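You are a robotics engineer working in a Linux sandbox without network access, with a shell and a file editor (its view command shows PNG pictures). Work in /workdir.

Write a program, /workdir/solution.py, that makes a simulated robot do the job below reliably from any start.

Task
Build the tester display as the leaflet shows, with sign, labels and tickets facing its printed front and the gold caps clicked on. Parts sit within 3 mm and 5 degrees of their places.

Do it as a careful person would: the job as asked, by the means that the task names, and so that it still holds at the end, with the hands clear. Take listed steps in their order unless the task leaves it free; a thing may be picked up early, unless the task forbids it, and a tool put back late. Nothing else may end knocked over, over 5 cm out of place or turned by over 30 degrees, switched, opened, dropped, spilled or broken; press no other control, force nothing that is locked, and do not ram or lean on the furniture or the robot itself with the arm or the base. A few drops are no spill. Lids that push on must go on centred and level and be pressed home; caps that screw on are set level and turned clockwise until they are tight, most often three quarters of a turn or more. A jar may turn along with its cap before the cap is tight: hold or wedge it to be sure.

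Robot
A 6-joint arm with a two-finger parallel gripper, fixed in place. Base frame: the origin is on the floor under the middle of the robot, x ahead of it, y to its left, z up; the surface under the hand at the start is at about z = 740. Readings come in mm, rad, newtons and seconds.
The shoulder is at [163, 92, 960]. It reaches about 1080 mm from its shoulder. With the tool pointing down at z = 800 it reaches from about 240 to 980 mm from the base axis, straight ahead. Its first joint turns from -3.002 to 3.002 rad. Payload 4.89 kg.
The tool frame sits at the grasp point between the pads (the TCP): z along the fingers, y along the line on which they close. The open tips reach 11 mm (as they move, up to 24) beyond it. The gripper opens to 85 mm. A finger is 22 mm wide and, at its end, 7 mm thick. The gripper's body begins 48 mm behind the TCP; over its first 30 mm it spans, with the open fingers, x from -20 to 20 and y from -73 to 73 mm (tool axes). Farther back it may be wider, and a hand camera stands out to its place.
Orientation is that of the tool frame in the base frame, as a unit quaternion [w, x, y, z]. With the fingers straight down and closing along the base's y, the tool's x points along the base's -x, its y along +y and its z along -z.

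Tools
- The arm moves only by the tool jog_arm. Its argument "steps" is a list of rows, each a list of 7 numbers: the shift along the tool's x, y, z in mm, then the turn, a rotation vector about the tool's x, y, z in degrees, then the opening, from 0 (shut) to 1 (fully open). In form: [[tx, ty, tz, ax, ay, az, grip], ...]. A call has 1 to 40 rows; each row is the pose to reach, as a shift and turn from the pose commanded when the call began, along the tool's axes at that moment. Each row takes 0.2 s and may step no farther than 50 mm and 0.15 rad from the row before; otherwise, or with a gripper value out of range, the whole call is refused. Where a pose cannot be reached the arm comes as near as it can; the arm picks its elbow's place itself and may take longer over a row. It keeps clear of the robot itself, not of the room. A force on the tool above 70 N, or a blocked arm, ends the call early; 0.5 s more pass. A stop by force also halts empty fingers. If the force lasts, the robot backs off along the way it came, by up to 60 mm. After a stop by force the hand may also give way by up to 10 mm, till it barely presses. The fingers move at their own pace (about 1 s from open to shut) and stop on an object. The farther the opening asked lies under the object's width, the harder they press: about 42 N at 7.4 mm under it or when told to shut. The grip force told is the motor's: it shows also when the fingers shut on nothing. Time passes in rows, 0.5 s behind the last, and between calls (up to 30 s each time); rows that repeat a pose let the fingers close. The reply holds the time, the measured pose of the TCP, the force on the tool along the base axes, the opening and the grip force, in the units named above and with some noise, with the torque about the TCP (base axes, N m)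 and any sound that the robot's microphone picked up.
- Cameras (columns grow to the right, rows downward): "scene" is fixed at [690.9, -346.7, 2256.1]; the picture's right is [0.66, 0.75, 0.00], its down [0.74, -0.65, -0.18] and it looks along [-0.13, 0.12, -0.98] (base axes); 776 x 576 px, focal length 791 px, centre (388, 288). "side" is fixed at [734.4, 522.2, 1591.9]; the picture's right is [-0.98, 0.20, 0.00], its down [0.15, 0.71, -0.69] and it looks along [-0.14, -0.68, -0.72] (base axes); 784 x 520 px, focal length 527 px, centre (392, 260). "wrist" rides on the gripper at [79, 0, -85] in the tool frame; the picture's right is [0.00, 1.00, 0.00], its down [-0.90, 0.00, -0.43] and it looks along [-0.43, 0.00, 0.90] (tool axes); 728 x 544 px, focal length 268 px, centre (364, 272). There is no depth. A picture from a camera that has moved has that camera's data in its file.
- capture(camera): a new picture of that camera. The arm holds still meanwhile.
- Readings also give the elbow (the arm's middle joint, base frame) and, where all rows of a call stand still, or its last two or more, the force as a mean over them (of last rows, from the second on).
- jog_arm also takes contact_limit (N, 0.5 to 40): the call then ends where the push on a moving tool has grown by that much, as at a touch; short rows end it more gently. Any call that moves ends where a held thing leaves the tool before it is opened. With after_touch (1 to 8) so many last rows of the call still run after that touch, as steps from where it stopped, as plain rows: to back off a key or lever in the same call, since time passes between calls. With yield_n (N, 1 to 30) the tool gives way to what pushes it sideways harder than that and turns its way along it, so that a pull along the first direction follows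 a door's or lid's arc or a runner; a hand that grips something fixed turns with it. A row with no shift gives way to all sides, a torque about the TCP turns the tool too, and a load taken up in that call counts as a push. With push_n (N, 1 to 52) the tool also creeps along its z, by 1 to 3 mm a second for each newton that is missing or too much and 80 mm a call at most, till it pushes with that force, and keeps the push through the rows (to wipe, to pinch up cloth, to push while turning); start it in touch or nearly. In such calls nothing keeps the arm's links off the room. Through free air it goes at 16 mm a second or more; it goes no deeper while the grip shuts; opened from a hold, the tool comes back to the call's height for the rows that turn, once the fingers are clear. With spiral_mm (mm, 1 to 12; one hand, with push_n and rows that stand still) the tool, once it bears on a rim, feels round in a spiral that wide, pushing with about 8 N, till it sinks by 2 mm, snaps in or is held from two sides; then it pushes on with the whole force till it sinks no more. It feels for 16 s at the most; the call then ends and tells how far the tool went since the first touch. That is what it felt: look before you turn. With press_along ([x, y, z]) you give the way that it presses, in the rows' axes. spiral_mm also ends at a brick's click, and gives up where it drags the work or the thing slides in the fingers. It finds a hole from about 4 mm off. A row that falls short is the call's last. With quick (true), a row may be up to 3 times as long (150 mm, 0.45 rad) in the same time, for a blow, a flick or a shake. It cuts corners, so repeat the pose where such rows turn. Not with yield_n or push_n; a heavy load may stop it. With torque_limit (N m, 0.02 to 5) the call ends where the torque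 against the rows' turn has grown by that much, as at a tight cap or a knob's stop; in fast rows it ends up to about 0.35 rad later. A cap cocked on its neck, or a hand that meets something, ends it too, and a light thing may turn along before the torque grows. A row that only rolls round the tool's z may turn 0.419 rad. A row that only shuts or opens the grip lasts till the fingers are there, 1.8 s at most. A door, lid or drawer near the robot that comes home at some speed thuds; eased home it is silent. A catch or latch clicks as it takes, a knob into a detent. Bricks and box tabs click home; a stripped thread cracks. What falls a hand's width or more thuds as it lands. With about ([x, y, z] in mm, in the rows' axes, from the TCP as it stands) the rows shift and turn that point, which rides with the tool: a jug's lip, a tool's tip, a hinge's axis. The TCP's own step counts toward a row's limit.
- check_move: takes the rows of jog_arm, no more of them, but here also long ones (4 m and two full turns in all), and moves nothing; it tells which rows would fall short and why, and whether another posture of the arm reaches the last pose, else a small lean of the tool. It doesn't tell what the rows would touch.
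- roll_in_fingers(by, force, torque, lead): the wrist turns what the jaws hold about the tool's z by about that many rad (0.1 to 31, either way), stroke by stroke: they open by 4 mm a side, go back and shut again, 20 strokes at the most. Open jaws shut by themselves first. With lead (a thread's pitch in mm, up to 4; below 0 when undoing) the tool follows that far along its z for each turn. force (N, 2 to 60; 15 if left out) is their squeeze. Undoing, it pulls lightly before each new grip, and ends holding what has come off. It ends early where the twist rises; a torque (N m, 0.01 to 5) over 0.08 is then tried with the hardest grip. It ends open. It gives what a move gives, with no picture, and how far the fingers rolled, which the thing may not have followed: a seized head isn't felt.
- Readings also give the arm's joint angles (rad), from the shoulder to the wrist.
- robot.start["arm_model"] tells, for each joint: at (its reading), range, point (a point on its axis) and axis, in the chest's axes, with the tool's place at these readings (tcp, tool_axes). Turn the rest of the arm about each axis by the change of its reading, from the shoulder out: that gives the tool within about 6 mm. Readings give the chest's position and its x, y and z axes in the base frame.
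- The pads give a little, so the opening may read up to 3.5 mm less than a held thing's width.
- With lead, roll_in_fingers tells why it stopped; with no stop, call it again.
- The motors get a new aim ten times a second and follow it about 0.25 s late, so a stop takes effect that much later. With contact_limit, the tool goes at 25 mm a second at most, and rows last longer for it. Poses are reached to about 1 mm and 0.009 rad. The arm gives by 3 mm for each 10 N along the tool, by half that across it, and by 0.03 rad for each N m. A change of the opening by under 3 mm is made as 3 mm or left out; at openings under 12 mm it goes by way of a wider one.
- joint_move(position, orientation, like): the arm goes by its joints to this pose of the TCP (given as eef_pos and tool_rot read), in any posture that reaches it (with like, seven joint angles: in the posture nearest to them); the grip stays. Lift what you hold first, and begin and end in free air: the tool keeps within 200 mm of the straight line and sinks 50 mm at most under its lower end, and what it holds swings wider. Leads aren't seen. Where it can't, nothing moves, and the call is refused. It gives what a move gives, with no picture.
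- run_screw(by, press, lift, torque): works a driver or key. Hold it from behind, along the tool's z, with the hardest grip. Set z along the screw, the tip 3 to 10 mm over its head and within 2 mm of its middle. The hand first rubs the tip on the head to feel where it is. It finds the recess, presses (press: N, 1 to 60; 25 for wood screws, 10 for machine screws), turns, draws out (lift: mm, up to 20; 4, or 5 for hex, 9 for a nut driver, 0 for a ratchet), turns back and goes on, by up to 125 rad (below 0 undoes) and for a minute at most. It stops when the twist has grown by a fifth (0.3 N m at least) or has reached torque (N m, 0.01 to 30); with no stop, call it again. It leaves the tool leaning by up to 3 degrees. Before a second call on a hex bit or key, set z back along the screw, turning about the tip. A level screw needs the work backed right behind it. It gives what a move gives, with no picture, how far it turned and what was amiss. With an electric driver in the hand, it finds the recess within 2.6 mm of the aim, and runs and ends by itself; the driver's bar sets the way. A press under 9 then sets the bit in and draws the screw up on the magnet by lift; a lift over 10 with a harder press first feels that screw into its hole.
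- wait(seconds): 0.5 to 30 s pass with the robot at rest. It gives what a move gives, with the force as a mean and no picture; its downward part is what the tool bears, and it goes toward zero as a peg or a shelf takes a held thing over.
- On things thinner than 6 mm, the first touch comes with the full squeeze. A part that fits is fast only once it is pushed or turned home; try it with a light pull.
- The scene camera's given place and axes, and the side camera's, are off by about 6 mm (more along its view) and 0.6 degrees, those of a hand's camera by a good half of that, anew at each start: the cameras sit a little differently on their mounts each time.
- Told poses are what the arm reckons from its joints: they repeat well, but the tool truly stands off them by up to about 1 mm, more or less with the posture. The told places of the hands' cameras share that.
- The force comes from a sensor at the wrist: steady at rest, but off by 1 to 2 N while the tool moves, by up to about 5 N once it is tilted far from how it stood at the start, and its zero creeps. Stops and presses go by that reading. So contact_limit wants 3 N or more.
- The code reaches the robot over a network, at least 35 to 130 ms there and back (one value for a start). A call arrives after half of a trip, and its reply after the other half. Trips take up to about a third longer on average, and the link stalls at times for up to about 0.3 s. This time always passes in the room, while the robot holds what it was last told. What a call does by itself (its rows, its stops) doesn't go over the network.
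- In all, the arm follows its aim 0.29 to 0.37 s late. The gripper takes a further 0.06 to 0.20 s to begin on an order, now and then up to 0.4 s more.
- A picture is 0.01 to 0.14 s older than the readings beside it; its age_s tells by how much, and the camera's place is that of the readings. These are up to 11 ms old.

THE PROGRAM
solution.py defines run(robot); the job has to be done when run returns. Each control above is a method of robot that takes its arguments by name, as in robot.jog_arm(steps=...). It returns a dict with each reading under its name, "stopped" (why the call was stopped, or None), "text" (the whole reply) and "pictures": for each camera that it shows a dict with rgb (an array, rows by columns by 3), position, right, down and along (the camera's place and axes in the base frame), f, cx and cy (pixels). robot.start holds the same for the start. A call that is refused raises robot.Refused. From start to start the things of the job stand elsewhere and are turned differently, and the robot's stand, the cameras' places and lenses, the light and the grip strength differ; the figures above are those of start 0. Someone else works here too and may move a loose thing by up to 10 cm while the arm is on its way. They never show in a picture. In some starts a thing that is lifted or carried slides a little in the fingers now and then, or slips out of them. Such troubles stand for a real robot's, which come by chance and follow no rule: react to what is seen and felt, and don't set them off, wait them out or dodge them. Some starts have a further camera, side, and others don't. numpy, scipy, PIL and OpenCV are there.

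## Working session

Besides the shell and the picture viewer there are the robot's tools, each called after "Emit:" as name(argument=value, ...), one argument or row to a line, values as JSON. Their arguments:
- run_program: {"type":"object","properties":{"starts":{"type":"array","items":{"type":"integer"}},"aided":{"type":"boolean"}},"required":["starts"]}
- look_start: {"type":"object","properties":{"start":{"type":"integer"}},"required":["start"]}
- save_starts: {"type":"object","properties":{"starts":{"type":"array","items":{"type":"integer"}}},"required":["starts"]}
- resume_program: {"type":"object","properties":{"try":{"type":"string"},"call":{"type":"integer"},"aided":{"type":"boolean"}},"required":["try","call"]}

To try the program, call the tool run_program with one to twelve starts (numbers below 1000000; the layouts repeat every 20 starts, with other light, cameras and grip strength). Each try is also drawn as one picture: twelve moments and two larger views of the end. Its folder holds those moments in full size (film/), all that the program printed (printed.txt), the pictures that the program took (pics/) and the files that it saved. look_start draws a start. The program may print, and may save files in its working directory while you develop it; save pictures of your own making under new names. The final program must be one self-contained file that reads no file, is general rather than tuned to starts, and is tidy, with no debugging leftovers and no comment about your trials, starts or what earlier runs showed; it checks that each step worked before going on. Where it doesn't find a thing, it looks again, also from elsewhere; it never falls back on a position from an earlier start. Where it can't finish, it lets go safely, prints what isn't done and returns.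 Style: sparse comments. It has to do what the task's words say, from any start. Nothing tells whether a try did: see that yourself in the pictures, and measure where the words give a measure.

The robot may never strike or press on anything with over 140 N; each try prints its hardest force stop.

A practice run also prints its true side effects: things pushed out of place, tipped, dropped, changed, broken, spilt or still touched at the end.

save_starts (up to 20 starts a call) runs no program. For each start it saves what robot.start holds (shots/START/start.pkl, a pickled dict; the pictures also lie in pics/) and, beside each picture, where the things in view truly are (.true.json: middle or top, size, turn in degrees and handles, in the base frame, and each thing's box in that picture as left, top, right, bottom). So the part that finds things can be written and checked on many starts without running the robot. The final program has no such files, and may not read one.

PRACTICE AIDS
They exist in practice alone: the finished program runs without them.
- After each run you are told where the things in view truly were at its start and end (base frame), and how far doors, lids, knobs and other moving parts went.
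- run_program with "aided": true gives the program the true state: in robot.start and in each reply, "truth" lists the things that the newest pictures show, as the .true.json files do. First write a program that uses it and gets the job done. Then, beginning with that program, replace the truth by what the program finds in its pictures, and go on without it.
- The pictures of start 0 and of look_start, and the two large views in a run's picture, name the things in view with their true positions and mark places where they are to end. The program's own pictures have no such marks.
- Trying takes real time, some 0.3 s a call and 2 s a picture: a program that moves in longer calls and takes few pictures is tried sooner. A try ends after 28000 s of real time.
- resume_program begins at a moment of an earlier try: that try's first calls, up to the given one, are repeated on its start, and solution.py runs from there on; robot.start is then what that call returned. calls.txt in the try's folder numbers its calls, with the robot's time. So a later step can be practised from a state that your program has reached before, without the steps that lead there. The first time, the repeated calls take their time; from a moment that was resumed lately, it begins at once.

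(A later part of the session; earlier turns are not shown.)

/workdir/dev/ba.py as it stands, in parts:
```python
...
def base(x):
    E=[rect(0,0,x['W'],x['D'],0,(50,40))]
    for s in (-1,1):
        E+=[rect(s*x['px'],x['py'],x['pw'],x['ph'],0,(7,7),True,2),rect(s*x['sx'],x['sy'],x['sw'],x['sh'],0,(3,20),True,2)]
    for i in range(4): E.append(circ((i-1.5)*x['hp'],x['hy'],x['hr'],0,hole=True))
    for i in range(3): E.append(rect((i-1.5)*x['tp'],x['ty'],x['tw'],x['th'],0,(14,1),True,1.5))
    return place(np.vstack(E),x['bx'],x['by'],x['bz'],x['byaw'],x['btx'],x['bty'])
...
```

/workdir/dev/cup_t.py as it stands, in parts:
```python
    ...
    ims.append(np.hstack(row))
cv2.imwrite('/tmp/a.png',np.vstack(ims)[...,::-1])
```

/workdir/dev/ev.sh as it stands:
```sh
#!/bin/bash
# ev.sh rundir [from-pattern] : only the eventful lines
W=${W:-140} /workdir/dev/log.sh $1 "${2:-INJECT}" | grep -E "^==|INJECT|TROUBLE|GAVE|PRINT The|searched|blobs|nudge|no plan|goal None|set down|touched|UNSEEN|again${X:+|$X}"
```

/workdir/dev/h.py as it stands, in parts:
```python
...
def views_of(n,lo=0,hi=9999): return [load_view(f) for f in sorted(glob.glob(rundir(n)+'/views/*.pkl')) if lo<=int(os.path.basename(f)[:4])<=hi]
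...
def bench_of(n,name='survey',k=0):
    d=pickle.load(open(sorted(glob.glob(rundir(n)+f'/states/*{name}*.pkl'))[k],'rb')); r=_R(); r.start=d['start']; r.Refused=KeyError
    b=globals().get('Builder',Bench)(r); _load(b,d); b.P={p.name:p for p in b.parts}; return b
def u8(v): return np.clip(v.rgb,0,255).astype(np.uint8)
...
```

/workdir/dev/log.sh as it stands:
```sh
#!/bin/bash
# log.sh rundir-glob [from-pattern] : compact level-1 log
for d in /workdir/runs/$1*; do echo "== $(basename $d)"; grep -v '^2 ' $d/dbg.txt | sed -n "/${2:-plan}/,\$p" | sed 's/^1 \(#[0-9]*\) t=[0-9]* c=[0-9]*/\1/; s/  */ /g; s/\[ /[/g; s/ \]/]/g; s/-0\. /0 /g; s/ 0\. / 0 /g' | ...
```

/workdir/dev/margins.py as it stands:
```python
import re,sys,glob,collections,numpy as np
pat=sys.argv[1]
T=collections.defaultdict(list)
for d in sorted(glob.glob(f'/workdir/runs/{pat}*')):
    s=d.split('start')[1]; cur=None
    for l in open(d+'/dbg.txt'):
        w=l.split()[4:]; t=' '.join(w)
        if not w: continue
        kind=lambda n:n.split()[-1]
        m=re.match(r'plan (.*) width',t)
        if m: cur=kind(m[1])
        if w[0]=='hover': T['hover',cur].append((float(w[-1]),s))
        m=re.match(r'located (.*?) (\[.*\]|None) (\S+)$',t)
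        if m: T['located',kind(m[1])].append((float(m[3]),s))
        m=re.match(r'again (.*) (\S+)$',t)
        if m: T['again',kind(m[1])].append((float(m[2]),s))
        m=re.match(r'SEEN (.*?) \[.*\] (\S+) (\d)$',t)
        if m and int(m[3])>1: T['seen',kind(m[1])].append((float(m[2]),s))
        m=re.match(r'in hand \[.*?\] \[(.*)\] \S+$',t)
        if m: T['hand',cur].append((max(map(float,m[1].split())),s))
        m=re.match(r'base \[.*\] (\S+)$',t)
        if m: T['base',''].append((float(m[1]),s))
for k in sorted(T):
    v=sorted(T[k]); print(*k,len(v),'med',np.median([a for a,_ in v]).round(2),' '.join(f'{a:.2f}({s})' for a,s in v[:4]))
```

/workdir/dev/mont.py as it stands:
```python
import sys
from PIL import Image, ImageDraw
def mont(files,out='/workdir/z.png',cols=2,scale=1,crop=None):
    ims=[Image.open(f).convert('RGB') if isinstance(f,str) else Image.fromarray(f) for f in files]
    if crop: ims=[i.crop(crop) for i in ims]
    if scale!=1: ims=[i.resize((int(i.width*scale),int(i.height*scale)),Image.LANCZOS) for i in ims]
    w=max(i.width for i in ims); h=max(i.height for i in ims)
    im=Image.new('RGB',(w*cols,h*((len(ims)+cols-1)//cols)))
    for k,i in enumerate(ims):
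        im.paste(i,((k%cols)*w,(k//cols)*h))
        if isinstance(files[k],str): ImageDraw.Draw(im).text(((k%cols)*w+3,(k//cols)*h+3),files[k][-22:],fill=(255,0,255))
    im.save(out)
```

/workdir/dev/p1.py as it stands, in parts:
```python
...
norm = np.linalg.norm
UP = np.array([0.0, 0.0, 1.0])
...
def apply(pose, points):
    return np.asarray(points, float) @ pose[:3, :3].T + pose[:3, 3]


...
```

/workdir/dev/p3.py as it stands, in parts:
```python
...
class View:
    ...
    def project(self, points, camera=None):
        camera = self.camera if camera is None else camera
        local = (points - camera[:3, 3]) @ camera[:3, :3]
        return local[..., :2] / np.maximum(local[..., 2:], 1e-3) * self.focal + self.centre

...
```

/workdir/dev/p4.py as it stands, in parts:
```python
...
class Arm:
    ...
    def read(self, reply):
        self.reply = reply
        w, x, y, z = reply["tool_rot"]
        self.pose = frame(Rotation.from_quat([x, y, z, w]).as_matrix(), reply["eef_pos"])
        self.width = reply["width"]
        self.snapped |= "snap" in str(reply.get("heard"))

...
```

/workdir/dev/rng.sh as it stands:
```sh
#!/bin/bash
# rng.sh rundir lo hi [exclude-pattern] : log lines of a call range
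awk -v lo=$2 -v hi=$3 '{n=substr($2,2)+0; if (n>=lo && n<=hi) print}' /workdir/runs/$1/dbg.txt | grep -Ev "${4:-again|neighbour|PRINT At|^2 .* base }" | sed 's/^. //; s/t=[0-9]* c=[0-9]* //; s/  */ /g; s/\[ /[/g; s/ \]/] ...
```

Emit:
run_program(
  starts=[212,213,214,215,216,217,218,219,220,221,224,228],
)

```text
start 212: the program ran to its end; ended at 993 s after 630 calls; force stops 0; side effects: none; picture: runs/023_start212/film.png
truly, at the start (base frame, mm): shelf support middle [786.0, 1.0, 796.0], turned -135.0 degrees; grooved post middle [853.0, -66.0, 862.0], turned -135.0 degrees; shelf support middle [744.0, -41.0, 796.0], turned -135.0 degrees; grooved post middle [811.0, -108.0, 862.0], turned -135.0 degrees; display shelf middle [481.0, -300.0, 758.0], turned -147.0 degrees; header sign middle [873.0, -219.0, 797.0], turned -135.0 degrees; pink tester middle [419.0, -663.0, 793.0], turned -127.0 degrees; teal tester middle [511.0, -571.0, 793.0], turned -147.0 degrees; orange tester middle [373.0, -709.0, 793.0], turned -120.0 degrees; purple tester middle [465.0, -617.0, 793.0], turned -141.0 degrees; green cream pot middle [349.0, -653.0, 767.0], turned -148.0 degrees; green name ticket middle [267.0, -469.0, 767.0], turned -135.0 degrees; blue cream pot middle [366.0, -448.0, 767.0], turned 127.0 degrees; blue name ticket middle [214.0, -522.0, 767.0], turned -135.0 degrees; brown cream pot middle [312.0, -499.0, 767.0], turned -45.0 degrees; brown name ticket middle [320.0, -416.0, 767.0], turned -135.0 degrees
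truly, at the end (base frame, mm): shelf support middle [715.0, -319.0, 800.0], turned -135.0 degrees; grooved post middle [591.0, -515.0, 866.0], turned 45.0 degrees; shelf support middle [549.0, -486.0, 800.0], turned -135.0 degrees; grooved post middle [743.0, -362.0, 866.0], turned -135.0 degrees; display shelf middle [632.0, -403.0, 832.0], turned -135.0 degrees; header sign middle [668.0, -438.0, 951.0], turned -135.0 degrees; pink tester middle [690.0, -346.0, 873.0], turned -134.0 degrees; teal tester middle [651.0, -384.0, 873.0], turned -134.0 degrees; orange tester middle [614.0, -421.0, 873.0], turned -135.0 degrees; purple tester middle [575.0, -460.0, 873.0], turned -136.0 degrees; green cream pot middle [656.0, -291.0, 785.0], turned -135.0 degrees; green name ticket middle [630.0, -265.0, 781.0], turned -135.0 degrees; blue cream pot middle [610.0, -336.0, 785.0], turned -135.0 degrees; blue name ticket middle [586.0, -311.0, 781.0], turned -135.0 degrees; brown cream pot middle [565.0, -381.0, 785.0], turned -135.0 degrees; brown name ticket middle [540.0, -357.0, 781.0], turned -135.0 degrees
The display is built.

start 213: the program ran to its end; ended at 926 s after 537 calls; force stops 0; side effects: none; picture: runs/023_start213/film.png
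truly, at the start (base frame, mm): shelf support middle [786.0, 72.0, 796.0], turned -135.0 degrees; grooved post middle [853.0, 5.0, 862.0], turned -135.0 degrees; shelf support middle [744.0, 30.0, 796.0], turned -135.0 degrees; grooved post middle [811.0, -37.0, 862.0], turned -135.0 degrees; display shelf middle [513.0, -168.0, 758.0], turned -156.0 degrees; header sign middle [873.0, -149.0, 797.0], turned -135.0 degrees; pink tester middle [414.0, -604.0, 793.0], turned 82.0 degrees; teal tester middle [511.0, -501.0, 793.0], turned -147.0 degrees; orange tester middle [373.0, -639.0, 793.0], turned -120.0 degrees; purple tester middle [465.0, -547.0, 793.0], turned -141.0 degrees; green cream pot middle [354.0, -401.0, 767.0], turned 142.0 degrees; green name ticket middle [267.0, -398.0, 767.0], turned -135.0 degrees; blue cream pot middle [464.0, -651.0, 762.0], turned 15.0 degrees; blue name ticket middle [214.0, -451.0, 767.0], turned -135.0 degrees; brown cream pot middle [311.0, -474.0, 767.0], turned -129.0 degrees; brown name ticket middle [320.0, -345.0, 767.0], turned -135.0 degrees
truly, at the end (base frame, mm): shelf support middle [715.0, -249.0, 800.0], turned -135.0 degrees; grooved post middle [744.0, -292.0, 866.0], turned -135.0 degrees; shelf support middle [548.0, -416.0, 800.0], turned -135.0 degrees; grooved post middle [591.0, -444.0, 866.0], turned 45.0 degrees; display shelf middle [632.0, -332.0, 832.0], turned -135.0 degrees; header sign middle [668.0, -368.0, 951.0], turned -135.0 degrees; pink tester middle [688.0, -275.0, 873.0], turned -135.0 degrees; teal tester middle [651.0, -313.0, 873.0], turned -135.0 degrees; orange tester middle [612.0, -351.0, 873.0], turned -134.0 degrees; purple tester middle [575.0, -389.0, 873.0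], turned -135.0 degrees; green cream pot middle [656.0, -221.0, 785.0], turned -135.0 degrees; green name ticket middle [631.0, -195.0, 781.0], turned -135.0 degrees; blue cream pot middle [611.0, -266.0, 785.0], turned -135.0 degrees; blue name ticket middle [584.0, -240.0, 781.0], turned -135.0 degrees; brown cream pot middle [566.0, -311.0, 785.0], turned -135.0 degrees; brown name ticket middle [539.0, -285.0, 781.0], turned -135.0 degrees
The display is built.

start 214: the program ran to its end; ended at 2528 s after 1065 calls; force stops 0; side effects: none; picture: runs/023_start214/film.png
truly, at the start (base frame, mm): shelf support middle [892.0, 107.0, 796.0], turned -135.0 degrees; grooved post middle [960.0, 40.0, 862.0], turned -135.0 degrees; shelf support middle [850.0, 65.0, 796.0], turned -135.0 degrees; grooved post middle [917.0, -2.0, 862.0], turned -135.0 degrees; display shelf middle [602.0, -161.0, 758.0], turned -134.0 degrees; header sign middle [979.0, -114.0, 797.0], turned -135.0 degrees; pink tester middle [508.0, -561.0, 793.0], turned 125.0 degrees; teal tester middle [616.0, -465.0, 793.0], turned -147.0 degrees; orange tester middle [479.0, -603.0, 793.0], turned -120.0 degrees; purple tester middle [571.0, -511.0, 793.0], turned -141.0 degrees; green cream pot middle [371.0, -418.0, 767.0], turned 135.0 degrees; green name ticket middle [373.0, -363.0, 767.0], turned -135.0 degrees; blue cream pot middle [542.0, -405.0, 767.0], turned -131.0 degrees; blue name ticket middle [320.0, -416.0, 767.0], turned -135.0 degrees; brown cream pot middle [507.0, -470.0, 767.0], turned 44.0 degrees; brown name ticket middle [426.0, -310.0, 767.0], turned -135.0 degrees
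truly, at the end (base frame, mm): shelf support middle [821.0, -214.0, 800.0], turned -135.0 degrees; grooved post middle [849.0, -257.0, 866.0], turned -135.0 degrees; shelf support middle [654.0, -381.0, 800.0], turned -135.0 degrees; grooved post middle [698.0, -409.0, 866.0], turned 45.0 degrees; display shelf middle [738.0, -297.0, 832.0], turned -135.0 degrees; header sign middle [773.0, -332.0, 951.0], turned -135.0 degrees; pink tester middle [796.0, -240.0, 873.0], turned -135.0 degrees; teal tester middle [758.0, -278.0, 873.0], turned -135.0 degrees; orange tester middle [719.0, -316.0, 873.0], turned -134.0 degrees; purple tester middle [681.0, -354.0, 873.0], turned -136.0 degrees; green cream pot middle [762.0, -186.0, 785.0], turned -135.0 degrees; green name ticket middle [736.0, -159.0, 781.0], turned -135.0 degrees; blue cream pot middle [717.0, -231.0, 785.0], turned -135.0 degrees; blue name ticket middle [690.0, -205.0, 781.0], turned -135.0 degrees; brown cream pot middle [671.0, -276.0, 785.0], turned -135.0 degrees; brown name ticket middle [645.0, -250.0, 781.0], turned -135.0 degrees
The display is built.

start 215: the program ran to its end; ended at 971 s after 572 calls; force stops 0; side effects: none; picture: runs/023_start215/film.png
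truly, at the start (base frame, mm): shelf support middle [786.0, 72.0, 796.0], turned -135.0 degrees; grooved post middle [853.0, 5.0, 862.0], turned -135.0 degrees; shelf support middle [744.0, 30.0, 796.0], turned -135.0 degrees; grooved post middle [811.0, -37.0, 862.0], turned -135.0 degrees; display shelf middle [496.0, -197.0, 758.0], turned -134.0 degrees; header sign middle [873.0, -149.0, 797.0], turned -135.0 degrees; pink tester middle [419.0, -593.0, 793.0], turned -127.0 degrees; teal tester middle [519.0, -511.0, 793.0], turned 146.0 degrees; orange tester middle [375.0, -658.0, 793.0], turned -170.0 degrees; purple tester middle [465.0, -547.0, 793.0], turned -141.0 degrees; green cream pot middle [279.0, -450.0, 767.0], turned 29.0 degrees; green name ticket middle [267.0, -398.0, 767.0], turned -135.0 degrees; blue cream pot middle [473.0, -640.0, 762.0], turned -43.0 degrees; blue name ticket middle [214.0, -451.0, 767.0], turned -135.0 degrees; brown cream pot middle [406.0, -513.0, 767.0], turned 176.0 degrees; brown name ticket middle [320.0, -345.0, 767.0], turned -135.0 degrees
truly, at the end (base frame, mm): shelf support middle [715.0, -249.0, 800.0], turned -135.0 degrees; grooved post middle [592.0, -444.0, 866.0], turned 45.0 degrees; shelf support middle [549.0, -416.0, 800.0], turned -135.0 degrees; grooved post middle [744.0, -291.0, 866.0], turned -135.0 degrees; display shelf middle [632.0, -333.0, 832.0], turned -135.0 degrees; header sign middle [667.0, -368.0, 951.0], turned -135.0 degrees; pink tester middle [690.0, -275.0, 873.0], turned -135.0 degrees; teal tester middle [652.0, -314.0, 873.0], turned -136.0 degrees; orange tester middle [612.0, -352.0, 873.0], turned -136.0 degrees; purple tester middle [575.0, -390.0, 873.0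], turned -136.0 degrees; green cream pot middle [656.0, -221.0, 785.0], turned -135.0 degrees; green name ticket middle [630.0, -196.0, 781.0], turned -135.0 degrees; blue cream pot middle [611.0, -267.0, 785.0], turned -135.0 degrees; blue name ticket middle [584.0, -239.0, 781.0], turned -135.0 degrees; brown cream pot middle [566.0, -311.0, 785.0], turned -135.0 degrees; brown name ticket middle [540.0, -284.0, 781.0], turned -135.0 degrees
The display is built.

start 216: the program ran to its end; ended at 1005 s after 609 calls; force stops 0; side effects: none; picture: runs/023_start216/film.png
truly, at the start (base frame, mm): shelf support middle [822.0, 178.0, 796.0], turned -135.0 degrees; grooved post middle [889.0, 111.0, 862.0], turned -135.0 degrees; shelf support middle [779.0, 136.0, 796.0], turned -135.0 degrees; grooved post middle [846.0, 69.0, 862.0], turned -135.0 degrees; display shelf middle [532.0, -91.0, 758.0], turned -134.0 degrees; header sign middle [908.0, -43.0, 797.0], turned -135.0 degrees; pink tester middle [442.0, -480.0, 793.0], turned 21.0 degrees; teal tester middle [546.0, -395.0, 793.0], turned -147.0 degrees; orange tester middle [408.0, -532.0, 793.0], turned -120.0 degrees; purple tester middle [500.0, -441.0, 793.0], turned -141.0 degrees; green cream pot middle [362.0, -444.0, 767.0], turned -128.0 degrees; green name ticket middle [302.0, -292.0, 767.0], turned -135.0 degrees; blue cream pot middle [450.0, -589.0, 762.0], turned -132.0 degrees; blue name ticket middle [249.0, -345.0, 767.0], turned -135.0 degrees; brown cream pot middle [456.0, -367.0, 767.0], turned 64.0 degrees; brown name ticket middle [355.0, -239.0, 767.0], turned -135.0 degrees
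truly, at the end (base frame, mm): shelf support middle [751.0, -143.0, 800.0], turned -135.0 degrees; grooved post middle [627.0, -338.0, 866.0], turned 45.0 degrees; shelf support middle [584.0, -310.0, 800.0], turned -135.0 degrees; grooved post middle [779.0, -186.0, 866.0], turned -135.0 degrees; display shelf middle [668.0, -226.0, 832.0], turned -135.0 degrees; header sign middle [703.0, -262.0, 951.0], turned -135.0 degrees; pink tester middle [727.0, -169.0, 873.0], turned -135.0 degrees; teal tester middle [687.0, -208.0, 873.0], turned -137.0 degrees; orange tester middle [649.0, -246.0, 873.0], turned -136.0 degrees; purple tester middle [611.0, -284.0, 873.0], turned -135.0 degrees; green cream pot middle [691.0, -114.0, 785.0], turned -136.0 degrees; green name ticket middle [666.0, -89.0, 781.0], turned -135.0 degrees; blue cream pot middle [647.0, -160.0, 785.0], turned -136.0 degrees; blue name ticket middle [620.0, -134.0, 781.0], turned -135.0 degrees; brown cream pot middle [601.0, -205.0, 785.0], turned -135.0 degrees; brown name ticket middle [576.0, -179.0, 781.0], turned -135.0 degrees
The display is built.

start 217: the program ran to its end; ended at 882 s after 513 calls; force stops 0; side effects: none; picture: runs/023_start217/film.png
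truly, at the start (base frame, mm): shelf support middle [822.0, 107.0, 796.0], turned -135.0 degrees; grooved post middle [889.0, 40.0, 862.0], turned -135.0 degrees; shelf support middle [779.0, 65.0, 796.0], turned -135.0 degrees; grooved post middle [846.0, -2.0, 862.0], turned -135.0 degrees; display shelf middle [532.0, -161.0, 758.0], turned -133.0 degrees; header sign middle [908.0, -113.0, 797.0], turned -135.0 degrees; pink tester middle [463.0, -572.0, 793.0], turned -109.0 degrees; teal tester middle [546.0, -465.0, 793.0], turned -147.0 degrees; orange tester middle [408.0, -603.0, 793.0], turned -120.0 degrees; purple tester middle [500.0, -511.0, 793.0], turned -141.0 degrees; green cream pot middle [338.0, -478.0, 767.0], turned 5.0 degrees; green name ticket middle [302.0, -363.0, 767.0], turned -135.0 degrees; blue cream pot middle [464.0, -386.0, 767.0], turned -57.0 degrees; blue name ticket middle [249.0, -416.0, 767.0], turned -135.0 degrees; brown cream pot middle [429.0, -489.0, 767.0], turned -15.0 degrees; brown name ticket middle [355.0, -310.0, 767.0], turned -135.0 degrees
truly, at the end (base frame, mm): shelf support middle [751.0, -214.0, 800.0], turned -135.0 degrees; grooved post middle [627.0, -408.0, 866.0], turned 45.0 degrees; shelf support middle [584.0, -381.0, 800.0], turned -135.0 degrees; grooved post middle [779.0, -256.0, 866.0], turned -135.0 degrees; display shelf middle [668.0, -298.0, 832.0], turned -135.0 degrees; header sign middle [703.0, -332.0, 951.0], turned -135.0 degrees; pink tester middle [725.0, -240.0, 873.0], turned -135.0 degrees; teal tester middle [687.0, -279.0, 873.0], turned -134.0 degrees; orange tester middle [650.0, -317.0, 873.0], turned -134.0 degrees; purple tester middle [611.0, -355.0, 873.0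], turned -136.0 degrees; green cream pot middle [692.0, -186.0, 785.0], turned -136.0 degrees; green name ticket middle [665.0, -159.0, 781.0], turned -135.0 degrees; blue cream pot middle [646.0, -230.0, 785.0], turned -135.0 degrees; blue name ticket middle [621.0, -205.0, 781.0], turned -135.0 degrees; brown cream pot middle [601.0, -276.0, 785.0], turned -135.0 degrees; brown name ticket middle [575.0, -249.0, 781.0], turned -135.0 degrees
The display is built.

start 218: the program ran to its end; ended at 928 s after 524 calls; force stops 0; side effects: none; picture: runs/023_start218/film.png
truly, at the start (base frame, mm): shelf support middle [892.0, -34.0, 796.0], turned -135.0 degrees; grooved post middle [960.0, -101.0, 862.0], turned -135.0 degrees; shelf support middle [850.0, -76.0, 796.0], turned -135.0 degrees; grooved post middle [917.0, -144.0, 862.0], turned -135.0 degrees; display shelf middle [602.0, -303.0, 758.0], turned -133.0 degrees; header sign middle [979.0, -255.0, 797.0], turned -135.0 degrees; pink tester middle [525.0, -699.0, 793.0], turned -127.0 degrees; teal tester middle [617.0, -607.0, 793.0], turned -147.0 degrees; orange tester middle [479.0, -745.0, 793.0], turned -120.0 degrees; purple tester middle [571.0, -653.0, 793.0], turned -141.0 degrees; green cream pot middle [349.0, -587.0, 767.0], turned -65.0 degrees; green name ticket middle [373.0, -504.0, 767.0], turned -135.0 degrees; blue cream pot middle [565.0, -559.0, 767.0], turned -17.0 degrees; blue name ticket middle [320.0, -557.0, 767.0], turned -135.0 degrees; brown cream pot middle [457.0, -672.0, 767.0], turned -114.0 degrees; brown name ticket middle [426.0, -451.0, 767.0], turned -135.0 degrees
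truly, at the end (base frame, mm): shelf support middle [822.0, -355.0, 800.0], turned -135.0 degrees; grooved post middle [849.0, -398.0, 866.0], turned -135.0 degrees; shelf support middle [655.0, -522.0, 800.0], turned -135.0 degrees; grooved post middle [698.0, -550.0, 866.0], turned 45.0 degrees; display shelf middle [739.0, -439.0, 832.0], turned -135.0 degrees; header sign middle [773.0, -474.0, 951.0], turned -135.0 degrees; pink tester middle [797.0, -382.0, 873.0], turned -135.0 degrees; teal tester middle [758.0, -420.0, 873.0], turned -136.0 degrees; orange tester middle [720.0, -458.0, 873.0], turned -134.0 degrees; purple tester middle [682.0, -495.0, 873.0], turned -136.0 degrees; green cream pot middle [762.0, -326.0, 785.0], turned -136.0 degrees; green name ticket middle [736.0, -301.0, 781.0], turned -135.0 degrees; blue cream pot middle [717.0, -371.0, 785.0], turned -135.0 degrees; blue name ticket middle [691.0, -347.0, 781.0], turned -135.0 degrees; brown cream pot middle [671.0, -417.0, 785.0], turned -135.0 degrees; brown name ticket middle [646.0, -391.0, 781.0], turned -135.0 degrees
The display is built.

start 219: the program ran to its end; ended at 1032 s after 621 calls; force stops 0; side effects: none; picture: runs/023_start219/film.png
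truly, at the start (base frame, mm): shelf support middle [857.0, 143.0, 796.0], turned -135.0 degrees; grooved post middle [924.0, 76.0, 862.0], turned -135.0 degrees; shelf support middle [815.0, 100.0, 796.0], turned -135.0 degrees; grooved post middle [882.0, 33.0, 862.0], turned -135.0 degrees; display shelf middle [554.0, -168.0, 758.0], turned 44.0 degrees; header sign middle [943.0, -78.0, 797.0], turned -135.0 degrees; pink tester middle [504.0, -520.0, 793.0], turned 98.0 degrees; teal tester middle [581.0, -430.0, 793.0], turned -147.0 degrees; orange tester middle [448.0, -554.0, 793.0], turned 173.0 degrees; purple tester middle [535.0, -476.0, 793.0], turned -141.0 degrees; green cream pot middle [462.0, -428.0, 767.0], turned -142.0 degrees; green name ticket middle [337.0, -327.0, 767.0], turned -135.0 degrees; blue cream pot middle [367.0, -520.0, 767.0], turned 37.0 degrees; blue name ticket middle [284.0, -380.0, 767.0], turned -135.0 degrees; brown cream pot middle [394.0, -344.0, 767.0], turned 52.0 degrees; brown name ticket middle [390.0, -274.0, 767.0], turned -135.0 degrees
truly, at the end (base frame, mm): shelf support middle [786.0, -178.0, 800.0], turned -135.0 degrees; grooved post middle [662.0, -373.0, 866.0], turned 45.0 degrees; shelf support middle [620.0, -345.0, 800.0], turned -135.0 degrees; grooved post middle [814.0, -221.0, 866.0], turned -135.0 degrees; display shelf middle [703.0, -262.0, 832.0], turned 45.0 degrees; header sign middle [738.0, -297.0, 951.0], turned -135.0 degrees; pink tester middle [760.0, -204.0, 873.0], turned -135.0 degrees; teal tester middle [723.0, -243.0, 873.0], turned -132.0 degrees; orange tester middle [684.0, -281.0, 873.0], turned -135.0 degrees; purple tester middle [646.0, -319.0, 873.0], turned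 -136.0 degrees; green cream pot middle [727.0, -150.0, 785.0], turned -135.0 degrees; green name ticket middle [701.0, -125.0, 781.0], turned -135.0 degrees; blue cream pot middle [682.0, -196.0, 785.0], turned -135.0 degrees; blue name ticket middle [655.0, -169.0, 781.0], turned -135.0 degrees; brown cream pot middle [636.0, -240.0, 785.0], turned -135.0 degrees; brown name ticket middle [611.0, -215.0, 781.0], turned -135.0 degrees
The display is built.

start 220: the program ran to its end; ended at 1223 s after 665 calls; force stops 0; side effects: none; picture: runs/023_start220/film.png
truly, at the start (base frame, mm): shelf support middle [786.0, 143.0, 796.0], turned -135.0 degrees; grooved post middle [853.0, 76.0, 862.0], turned -135.0 degrees; shelf support middle [744.0, 100.0, 796.0], turned -135.0 degrees; grooved post middle [811.0, 33.0, 862.0], turned -135.0 degrees; display shelf middle [491.0, -184.0, 758.0], turned -134.0 degrees; header sign middle [873.0, -78.0, 797.0], turned -135.0 degrees; pink tester middle [419.0, -522.0, 793.0], turned -127.0 degrees; teal tester middle [511.0, -430.0, 793.0], turned -147.0 degrees; orange tester middle [373.0, -568.0, 793.0], turned -120.0 degrees; purple tester middle [465.0, -476.0, 793.0], turned -141.0 degrees; green cream pot middle [299.0, -414.0, 767.0], turned 32.0 degrees; green name ticket middle [267.0, -327.0, 767.0], turned -135.0 degrees; blue cream pot middle [444.0, -594.0, 762.0], turned 81.0 degrees; blue name ticket middle [214.0, -380.0, 767.0], turned -135.0 degrees; brown cream pot middle [359.0, -474.0, 767.0], turned 76.0 degrees; brown name ticket middle [320.0, -274.0, 767.0], turned -135.0 degrees
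truly, at the end (base frame, mm): shelf support middle [716.0, -178.0, 800.0], turned -135.0 degrees; grooved post middle [744.0, -221.0, 866.0], turned -134.0 degrees; shelf support middle [549.0, -345.0, 800.0], turned 45.0 degrees; grooved post middle [591.0, -373.0, 866.0], turned 44.0 degrees; display shelf middle [632.0, -262.0, 832.0], turned -135.0 degrees; header sign middle [668.0, -297.0, 951.0], turned -135.0 degrees; pink tester middle [690.0, -205.0, 873.0], turned -135.0 degrees; teal tester middle [651.0, -242.0, 873.0], turned -136.0 degrees; orange tester middle [613.0, -282.0, 873.0], turned -135.0 degrees; purple tester middle [575.0, -319.0, 873.0], turned -135.0 degrees; green cream pot middle [656.0, -149.0, 785.0], turned -136.0 degrees; green name ticket middle [630.0, -124.0, 781.0], turned -135.0 degrees; blue cream pot middle [612.0, -195.0, 785.0], turned -135.0 degrees; blue name ticket middle [586.0, -170.0, 781.0], turned -135.0 degrees; brown cream pot middle [566.0, -240.0, 785.0], turned -135.0 degrees; brown name ticket middle [540.0, -214.0, 781.0], turned -135.0 degrees
The display is built.

start 221: the program ran to its end; ended at 1269 s after 700 calls; force stops 0; side effects: none; picture: runs/023_start221/film.png
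truly, at the start (base frame, mm): shelf support middle [822.0, 107.0, 796.0], turned -135.0 degrees; grooved post middle [889.0, 40.0, 862.0], turned -135.0 degrees; shelf support middle [779.0, 65.0, 796.0], turned -135.0 degrees; grooved post middle [846.0, -2.0, 862.0], turned -135.0 degrees; display shelf middle [532.0, -161.0, 758.0], turned -134.0 degrees; header sign middle [908.0, -113.0, 797.0], turned -135.0 degrees; pink tester middle [454.0, -557.0, 793.0], turned -127.0 degrees; teal tester middle [527.0, -466.0, 793.0], turned -61.0 degrees; orange tester middle [408.0, -603.0, 793.0], turned -120.0 degrees; purple tester middle [500.0, -511.0, 793.0], turned -141.0 degrees; green cream pot middle [389.0, -499.0, 767.0], turned -149.0 degrees; green name ticket middle [302.0, -363.0, 767.0], turned -135.0 degrees; blue cream pot middle [551.0, -555.0, 763.0], turned 62.0 degrees; blue name ticket middle [249.0, -416.0, 767.0], turned -135.0 degrees; brown cream pot middle [447.0, -420.0, 767.0], turned -64.0 degrees; brown name ticket middle [355.0, -310.0, 767.0], turned -135.0 degrees
truly, at the end (base frame, mm): shelf support middle [752.0, -214.0, 800.0], turned -135.0 degrees; grooved post middle [779.0, -256.0, 866.0], turned -135.0 degrees; shelf support middle [584.0, -381.0, 800.0], turned -135.0 degrees; grooved post middle [627.0, -408.0, 866.0], turned 44.0 degrees; display shelf middle [668.0, -297.0, 832.0], turned -135.0 degrees; header sign middle [702.0, -332.0, 951.0], turned -135.0 degrees; pink tester middle [725.0, -241.0, 873.0], turned -135.0 degrees; teal tester middle [687.0, -278.0, 873.0], turned -135.0 degrees; orange tester middle [649.0, -317.0, 873.0], turned -134.0 degrees; purple tester middle [610.0, -355.0, 873.0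], turned -135.0 degrees; green cream pot middle [691.0, -185.0, 785.0], turned -135.0 degrees; green name ticket middle [666.0, -160.0, 781.0], turned -135.0 degrees; blue cream pot middle [647.0, -231.0, 785.0], turned -135.0 degrees; blue name ticket middle [621.0, -205.0, 781.0], turned -135.0 degrees; brown cream pot middle [601.0, -276.0, 785.0], turned -135.0 degrees; brown name ticket middle [575.0, -250.0, 781.0], turned -135.0 degrees
The display is built.

start 224: the program ran to its end; ended at 1039 s after 598 calls; force stops 0; side effects: none; picture: runs/023_start224/film.png
truly, at the start (base frame, mm): shelf support middle [892.0, -34.0, 796.0], turned -135.0 degrees; grooved post middle [960.0, -101.0, 862.0], turned -135.0 degrees; shelf support middle [850.0, -76.0, 796.0], turned -135.0 degrees; grooved post middle [917.0, -144.0, 862.0], turned -135.0 degrees; display shelf middle [622.0, -285.0, 758.0], turned -129.0 degrees; header sign middle [979.0, -255.0, 797.0], turned -135.0 degrees; pink tester middle [525.0, -699.0, 793.0], turned -127.0 degrees; teal tester middle [600.0, -607.0, 793.0], turned -101.0 degrees; orange tester middle [479.0, -745.0, 793.0], turned -120.0 degrees; purple tester middle [571.0, -653.0, 793.0], turned -141.0 degrees; green cream pot middle [433.0, -656.0, 767.0], turned -128.0 degrees; green name ticket middle [373.0, -504.0, 767.0], turned -135.0 degrees; blue cream pot middle [665.0, -651.0, 763.0], turned -78.0 degrees; blue name ticket middle [320.0, -557.0, 767.0], turned -135.0 degrees; brown cream pot middle [489.0, -600.0, 767.0], turned -129.0 degrees; brown name ticket middle [426.0, -451.0, 767.0], turned -135.0 degrees
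truly, at the end (base frame, mm): shelf support middle [822.0, -355.0, 800.0], turned -135.0 degrees; grooved post middle [849.0, -398.0, 866.0], turned -135.0 degrees; shelf support middle [655.0, -521.0, 800.0], turned -135.0 degrees; grooved post middle [697.0, -550.0, 866.0], turned 45.0 degrees; display shelf middle [738.0, -438.0, 832.0], turned -135.0 degrees; header sign middle [773.0, -474.0, 951.0], turned -135.0 degrees; pink tester middle [795.0, -381.0, 873.0], turned -134.0 degrees; teal tester middle [757.0, -420.0, 873.0], turned -135.0 degrees; orange tester middle [719.0, -457.0, 873.0], turned -135.0 degrees; purple tester middle [680.0, -495.0, 873.0], turned -134.0 degrees; green cream pot middle [763.0, -326.0, 785.0], turned -135.0 degrees; green name ticket middle [736.0, -300.0, 781.0], turned -135.0 degrees; blue cream pot middle [717.0, -372.0, 785.0], turned -137.0 degrees; blue name ticket middle [691.0, -345.0, 781.0], turned -135.0 degrees; brown cream pot middle [671.0, -417.0, 785.0], turned -135.0 degrees; brown name ticket middle [646.0, -391.0, 781.0], turned -135.0 degrees
The display is built.

start 228: the program ran to its end; ended at 828 s after 500 calls; force stops 0; side effects: none; picture: runs/023_start228/film.png
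truly, at the start (base frame, mm): shelf support middle [963.0, 107.0, 796.0], turned -135.0 degrees; grooved post middle [1030.0, 40.0, 862.0], turned -135.0 degrees; shelf support middle [921.0, 65.0, 796.0], turned -135.0 degrees; grooved post middle [988.0, -2.0, 862.0], turned -135.0 degrees; display shelf middle [661.0, -190.0, 758.0], turned -144.0 degrees; header sign middle [1049.0, -114.0, 797.0], turned -135.0 degrees; pink tester middle [595.0, -557.0, 793.0], turned -127.0 degrees; teal tester middle [687.0, -465.0, 793.0], turned -147.0 degrees; orange tester middle [534.0, -602.0, 793.0], turned -154.0 degrees; purple tester middle [641.0, -511.0, 793.0], turned -141.0 degrees; green cream pot middle [470.0, -424.0, 767.0], turned -124.0 degrees; green name ticket middle [443.0, -363.0, 767.0], turned -135.0 degrees; blue cream pot middle [410.0, -478.0, 767.0], turned -104.0 degrees; blue name ticket middle [390.0, -416.0, 767.0], turned -135.0 degrees; brown cream pot middle [579.0, -421.0, 767.0], turned -33.0 degrees; brown name ticket middle [496.0, -310.0, 767.0], turned -135.0 degrees
truly, at the end (base frame, mm): shelf support middle [892.0, -213.0, 800.0], turned -135.0 degrees; grooved post middle [768.0, -408.0, 866.0], turned 45.0 degrees; shelf support middle [725.0, -380.0, 800.0], turned -135.0 degrees; grooved post middle [920.0, -256.0, 866.0], turned -135.0 degrees; display shelf middle [809.0, -297.0, 832.0], turned -135.0 degrees; header sign middle [844.0, -332.0, 951.0], turned -135.0 degrees; pink tester middle [866.0, -240.0, 873.0], turned -136.0 degrees; teal tester middle [828.0, -278.0, 873.0], turned -136.0 degrees; orange tester middle [790.0, -317.0, 873.0], turned -135.0 degrees; purple tester middle [751.0, -355.0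, 873.0], turned -135.0 degrees; green cream pot middle [833.0, -185.0, 785.0], turned -136.0 degrees; green name ticket middle [808.0, -160.0, 781.0], turned -135.0 degrees; blue cream pot middle [788.0, -231.0, 785.0], turned -135.0 degrees; blue name ticket middle [761.0, -204.0, 781.0], turned -135.0 degrees; brown cream pot middle [742.0, -275.0, 785.0], turned -135.0 degrees; brown name ticket middle [716.0, -249.0, 781.0], turned -135.0 degrees
The display is built.
```

```bash
cd /workdir; for s in 212 213 214 215 216 217 218 219 220 221 224 228; do W=125 dev/ev.sh 023_start$s "#" | grep -Ev "again|plan left post|The display|blobs" | head -42; done; python3 dev/margins.py 023 | awk '{ if (substr($6,1,4)+0<0.58) print }'
```

```text
== 023_start212
#139 PRINT The left cap hasn't clicked.
#361 UNSEEN green pot 0.54
#371 TROUBLE the blue ticket isn't where it was
#447 plan steel cup width 41.80 slants 9.90 10.16 yaw -20.01 goal None [91. 25. 18. 0 0 -0.] 0.92
#579 PRINT The green ticket isn't quite in its place.
#592 plan green ticket width 40 slants 0.23 5.01 yaw -0.11 goal None [-100. -12. 18. 0 0 -0.] 1.33
== 023_start213
#347 TROUBLE the blue pot isn't where it was
#371 searched blue pot [338.33 190.6 9.05] 0.00 1.00
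#426 plan steel cup width 41.80 slants 9.87 9.89 yaw 0.00 goal None [90. 25. 18. 0 0 -0.] 0.68
== 023_start214
#127 PRINT The left cap hasn't clicked.
#416 plan green ticket width 40 slants 0.16 0.12 yaw 0.00 goal None [-101. -12. 18. 0 0 -0.] 0.01
#418 plan green ticket width 40 slants 0.17 0.24 yaw 0.00 goal None [-101. -12. 18. 0 0 -0.] 0.02
#495 UNSEEN green ticket 0.36
#495 PRINT The green ticket isn't to be seen in its place.
#521 searched green ticket [-100.66 -10.97 37.61] 176.16 0.60
#533 no plan green ticket 1
#533 no plan green ticket 182
#533 nudge [-100.66 -10.97 51.61] [-12.97 -48.29 0.] True 10.00
#621 searched green ticket [-100.71 -10.88 37.86] 175.76 0.63
#644 no plan green ticket 1
#644 no plan green ticket 182
#644 nudge [-100.71 -10.88 51.86] [-12.97 -48.29 0.] True 10.00
#686 searched green ticket [-100.76 -10.91 37.89] 175.68 0.62
#709 no plan green ticket 1
#709 no plan green ticket 182
#709 nudge [-100.76 -10.91 51.89] [21.11 -45.33 0.] True 10.00
#820 TROUBLE the green ticket isn't to be found
#855 searched green ticket [-100.68 -11.05 37.69] 176.15 0.59
#878 no plan green ticket 1
#878 no plan green ticket 182
#878 nudge [-100.68 -11.05 51.69] [4.33 -49.81 0.] True 10.00
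#966 searched green ticket [-100.78 -10.93 37.51] 175.99 0.67
#967 no plan green ticket 1
#967 no plan green ticket 182
#967 nudge [-100.78 -10.93 51.51] [4.33 -49.81 0.] True 10.00
#1009 searched green ticket [-100.56 -10.71 38.26] 176.13 0.60
#1031 searched green ticket [-100.85 -11.2 32.77] 4.98 0.61
== 023_start215
#245 plan pink tester width 30 slants 9.68 10.05 yaw -10.50 goal None [-86. 87. 80. 0 0 -0.] 0.83
#266 TROUBLE a move stopped (stopped in row 9: the held thing left the tool; the commanded pose is now the measured one)
#291 searched teal tester [201.09 42.9 43.61] 0.00 0.88
== 023_start216
#131 plan left cap width 24.80 slants 0.06 3.66 yaw -80.00 goal None [-113. 137. 218. 0 0 -0.] 1.17
#145 TROUBLE the right cap isn't where it was
#171 searched right cap [-180.01 -25.36 11.75] 0.00 0.75
#421 no plan blue pot 1
#421 TROUBLE the blue pot has slid in the fingers
#422 plan blue pot width 42 slants 30.45 38.37 yaw -41.34 goal None [-40. -100. 0 0 0 -0.] 7.82
#426 set down -0.28
#453 searched blue pot [-40.8 -101.7 18.08] 0.00 0.93
== 023_start217
#35 TROUBLE the right support isn't where it was
#160 PRINT The left cap hasn't clicked.
== 023_start218
#128 PRINT The left cap hasn't clicked.
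#205 TROUBLE the shelf isn't where it was
#231 searched shelf [-99.83 -115.16 8.76] 0.00 1.00
== 023_start219
#93 plan sign width 3 slants 0.00 0.00 yaw 90.00 goal None [-5. 136. 158. 0 0 -0.] 1.00
#144 PRINT The left cap hasn't clicked.
#360 no plan blue pot 1
#360 plan blue pot width 42 slants 0.00 0.00 yaw -70.00 goal None [360. 60. 0 0 0 -0.] 5.64
#373 set down -0.91
#383 searched blue pot [359.57 59.51 18.5] 0.00 0.93
#458 UNSEEN steel cup 0.48
#577 UNSEEN steel cup 0.00
#583 PRINT The steel cup isn't quite in its place.
#596 plan steel cup width 41.80 slants 10.21 10.11 yaw -20.00 goal None [90. 24. 18. 0 0 -0.] 0.92
== 023_start220
#108 plan sign width 3 slants 0.00 0.00 yaw 90.00 goal None [-6. 137. 159. 0 0 -0.] 1.00
#222 TROUBLE a move stopped (stopped in row 12: the held thing left the tool; the commanded pose is now the measured one)
#249 searched right support [-175.06 15.76 3.84] 90.37 0.85
#250 no plan right support 2
#250 no plan right support 117
#250 nudge [-159.09 75.15 1.] [-14.54 -54.08 0.] False 0.00
#267 searched right support [-187.65 -31.59 3.51] 89.57 0.81
#268 no plan right support 2
#268 plan right support width 28 slants 0.00 0.00 yaw 0.00 goal None [-220. -18. 4. 69. -69. 69.] 43.82
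#274 touched 0.34 True 1.49 [0.90 -0.40 1.20]
#281 TROUBLE a move stopped (stopped in row 2: the held thing left the tool; the commanded pose is now the measured one)
#309 searched right support [-187.28 -25.29 3.74] 90.22 0.84
#310 no plan right support 2
#310 plan right support width 28 slants 7.50 7.50 yaw 0.00 goal None [-180. -58. 4. 69. -69. 69.] 45.69
#318 touched -0.74 True 1.48 [0.50 -0.30 0.80]
#328 set down -3.43
#340 searched right support [-180.75 -98.92 3.93] 90.40 0.86
#345 touched 0.18 True 1.05 [0.90 -0.20 0.70]
== 023_start221
#89 plan sign width 3 slants 0.00 0.00 yaw 90.00 goal None [-7. 139. 158. 0 0 0.] 1.00
#105 plan sign width 3 slants 0.00 0.00 yaw 90.00 goal None [-7. 139. 158. 0 0 0.] 1.00
#127 plan sign width 3 slants 0.00 0.00 yaw 89.74 goal None [-8. 139. 158. 0 0 0.] 1.00
#239 plan right support width 8 slants 14.99 14.30 yaw -0.15 goal None [111. 89. 8. 0 0 0.] 1.76
#280 TROUBLE a move stopped (stopped in row 10: the held thing left the tool; the commanded pose is now the measured one)
#302 TROUBLE the base isn't where it was
#323 TROUBLE the base isn't where it was
#344 TROUBLE the base isn't where it was
#375 searched shelf [-10.03 -11.98 34.65] 0.00 0.92
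#397 TROUBLE the brown pot isn't where it was
#528 no plan blue pot 1
#528 plan blue pot width 42 slants 2.22 15.00 yaw -10.00 goal None [100. -100. 0 0 0 0.] 6.69
#545 set down -1.06
#555 searched blue pot [100.07 -100.86 18.05] 0.00 0.94
== 023_start224
#112 TROUBLE the left cap isn't where it was
#138 searched left cap [-190.67 27.27 11.65] 0.00 0.88
#149 TROUBLE a move stopped (stopped in row 6: the held thing left the tool; the commanded pose is now the measured one)
#176 searched left cap [-236.08 65.67 12.04] 87.77 0.69
#177 plan left cap width 24.80 slants 42.77 45.00 yaw -0.00 goal None [-220. 0 0. 0 0 -90.] 15.86
#191 set down 0.35
#203 searched left cap [-220.02 -3.55 11.42] 0.00 0.89
== 023_start228
#278 TROUBLE the brown pot isn't where it was
base  314 med 0.96 0.48(221) 0.49(221) 0.49(221) 0.49(221)
hand cup 16 med 0.41 0.31(212) 0.35(212) 0.36(215) 0.38(213)
hand pot 41 med 0.67 0.56(215) 0.57(228) 0.58(216) 0.60(212)
hand support 26 med 0.77 0.42(220) 0.64(220) 0.67(215) 0.68(217)
hand ticket 41 med 0.77 0.32(214) 0.43(213) 0.45(214) 0.61(214)
hover cap 28 med 0.84 0.10(224) 0.26(216) 0.72(224) 0.72(228)
hover cup 13 med 0.76 0.55(219) 0.65(220) 0.69(224) 0.69(228)
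hover pot 58 med 0.78 0.34(213) 0.61(217) 0.61(228) 0.63(212)
hover shelf 14 med 0.98 0.32(218) 0.92(221) 0.97(213) 0.97(219)
located cup 12 med 0.72 0.56(212) 0.61(220) 0.61(228) 0.62(219)
located support 26 med 0.9 0.18(220) 0.23(220) 0.86(212) 0.86(212)
located ticket 46 med 0.88 0.22(214) 0.23(214) 0.25(214) 0.37(214)
seen cup 18 med 0.66 0.54(219) 0.58(219) 0.62(212) 0.62(220)
seen ticket 50 med 0.89 0.54(212) 0.56(214) 0.57(221) 0.60(212)
```

```bash
cd /workdir; export OMP_NUM_THREADS=1 OPENBLAS_NUM_THREADS=1; N=75 W=130 dev/rng.sh 023_start214 400 496 "again|neighbour|jog|travel| base "; python3 - <<'E'
exec(open('/workdir/dev/h.py').read())
import os; os.chdir('/workdir')
ims=[]; r='23/214'; b=bench_of(r,'before_green_ticket'); p=b.P['green ticket']
for v in views_of(r,410,522):
    v.camera=v.told@b.error
    c=apply(b.base@p.place,14*UP)
    if norm(v.camera[:3,3]-c)>230: continue
    q=v.project(c[None])[0].astype(int); s=int(45*268/norm(v.camera[:3,3]-c)); a=np.pad(u8(v),((200,200),(200,200),(0,0)))[q[1]+200-s:q[1]+200+s,q[0]+200-s:q[0]+200+s]
    a=cv2.resize(a,(300,300),interpolation=cv2.INTER_CUBIC); cv2.putText(a,str(v.n),(5,20),0,.7,(255,0,0),2); ims.append(a)
ims=ims[:16]; ims+=[ims[0]*0]*(-len(ims)%4)
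cv2.imwrite('/tmp/a.png',np.vstack([np.hstack(ims[i:i+4]) for i in range(0,len(ims),4)])[...,::-1])
E
```

```text
#401 SEEN steel cup [0.01 -0.88 1.42 0.15 -0.06 -0.] 0.80 1
#402 plan green ticket width 40 slants 0.00 0.00 yaw -0.00 goal 0 [-101. -12. 18. 0 0 0.] 0.04
#406 hover [-0.13 0.01 0.11 0 0 -0.47] 0.95
#406 marks green ticket 0.15 0.00
#413 gripped 40.00 [0.90 0.30 0.80] [0.08 0.4 -0.62 0.15 0.06 -0.1]
#416 in hand [0.08 -0.22 -3.2 -0.07 -0.03 -0.] [0.45 0.40 0.45 -0.08 -0.10 -0.12 0.36] 40.00
#416 plan green ticket width 40 slants 0.16 0.12 yaw 0.00 goal None [-101. -12. 18. 0 0 -0.] 0.01
#418 in hand [0.44 -0.02 3.35 -0.05 -0.11 0.] [0.45 0.61 0.54 -0.08 -0.10 -0.12 -0.25] 40.00
#418 plan green ticket width 40 slants 0.17 0.24 yaw 0.00 goal None [-101. -12. 18. 0 0 -0.] 0.02
#420 in hand [0.3 -0.02 -0.41 -0.02 -0.08 0.01] [0.59 0.60 0.64 0.57 -0.10 -0.12 -0.25] 40.00
#424 descent [0.00 0.00] 0.38 [0.80 0.00 1.20] None
#428 marks green ticket 0.09 0.00
#428 SEEN green ticket [0.15 -0.49 0.2 0 0 -0.13] 0.93 1
#429 plan blue ticket width 40 slants 0.00 0.00 yaw -0.00 goal 0 [-37. -12. 18. 0 0 -0.] 1.18
#434 hover [0.02 0.48 0.16 0 0. -0.26] 0.92
#434 marks blue ticket 0.21 0.00
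#441 gripped 40.00 [0.10 0.60 0.20] [0.43 -0.03 -0.52 0.09 0.21 0.11]
#444 in hand [0.19 -0.24 -0.15 -0.12 -0.14 0.05] [0.84 0.78 0.80 -0.08 -0.10 -0.12 0.70] 40.00
#448 descent [0.00 0.00] 0.05 [0.40 0.00 0.60] None
#452 marks blue ticket 0.31 0.00
#452 SEEN blue ticket [0.38 0.25 0.63 -0.04 0 -0.12] 0.97 1
#453 plan brown ticket width 40 slants 0.00 0.00 yaw 0.00 goal 0 [27. -12. 18. 0 0 -0.] 1.26
#458 hover [-0.1 0.1 0.36 0 0 -0.11] 0.90
#458 marks brown ticket 0.31 0.00
#465 gripped 40.00 [0.20 0.20 0.70] [-0.05 0.04 -0.61 -0.26 -0.02 0.15]
#468 in hand [0.31 -0.28 -0.14 -0.15 -0.12 0.02] [0.32 0.26 0.28 0.23 -0.10 -0.12 0.18] 40.00
#472 descent [0.00 0.00] 0.36 [0.00 -0.50 0.60] None
#476 marks brown ticket 0.22 0.00
#476 SEEN brown ticket [0.39 -0.2 0.13 0 0.04 0.03] 0.97 1
#487 marks left post 0.00 -0.11
#487 SEEN left post [0.18 -0.55 0.44 -0.07 0.09 -0.16] 0.93 5
#487 marks right post 0.00 -0.13
#487 SEEN right post [0.32 -0.45 -0.2 0.08 0.04 0.05] 0.97 5
#487 marks sign 0.00 0.00
#487 SEEN sign [0 -0.55 0.27 0.23 0.04 0.31] 0.82 5
#487 SEEN left cap [0.7 -1.07 0.73 0.04 -0.05 0.] 0.84 5
#487 SEEN right cap [-0.16 1. -0.46 0.07 0.04 -0.] 0.89 5
#487 marks left support 0.00 0.00
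#487 SEEN left support [0.09 -0.28 1.08 -0.4 0.3 -0.02] 0.86 5
#487 marks right support 0.00 0.00
#487 SEEN right support [0.08 -0.2 0.24 0.07 0.14 0.13] 0.95 5
#487 marks shelf 0.00 0.00
#487 SEEN shelf [-0.3 -0.03 0.01 -0.01 0.09 0.1] 0.90 5
#487 SEEN pink tester [0.16 -0.19 0.87 -0.05 -0.13 -0.75] 0.95 5
#487 SEEN teal tester [-0.2 0.42 1.02 0.1 -0.1 0.5] 0.91 5
#487 SEEN orange tester [-0.51 -0.39 0.8 -0.1 0.01 1.25] 0.91 5
#487 SEEN purple tester [-0.57 0.24 0.67 -0.14 0.11 -0.25] 0.86 5
#487 lettering -0.75 0.86
#487 SEEN green pot [0.19 -0.16 0.38 0.05 0.33 0.25] 0.83 5
#487 lettering 0.00 0.85
#487 SEEN blue pot [0.2 0.07 0.3 0.02 0.15 -0.25] 0.86 5
#487 lettering -0.50 0.92
#487 SEEN brown pot [0.44 0.04 0.19 0.14 0 0.25] 0.88 5
#487 SEEN steel cup [-0.31 0.69 0.06 0.25 0.11 0.] 0.77 5
#487 marks green ticket 0.26 0.00
#487 SEEN green ticket [2.38 -0.81 0.22 -0.01 0.3 -0.62] 0.56 5
#487 marks blue ticket 0.22 0.00
#487 SEEN blue ticket [0.36 -0.37 0.38 0.14 0.17 0.01] 0.96 5
#487 marks brown ticket 0.24 0.00
#487 SEEN brown ticket [0.44 -0.24 0.31 0.1 0.11 0.11] 0.90 5
#489 marks green ticket 0.00 0.00
#489 SEEN green ticket [3.37 -1.29 0.24 0.01 0.39 -0.68] 0.82 1
#495 UNSEEN green ticket 0.36
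#495 PRINT The green ticket isn't to be seen in its place.
```

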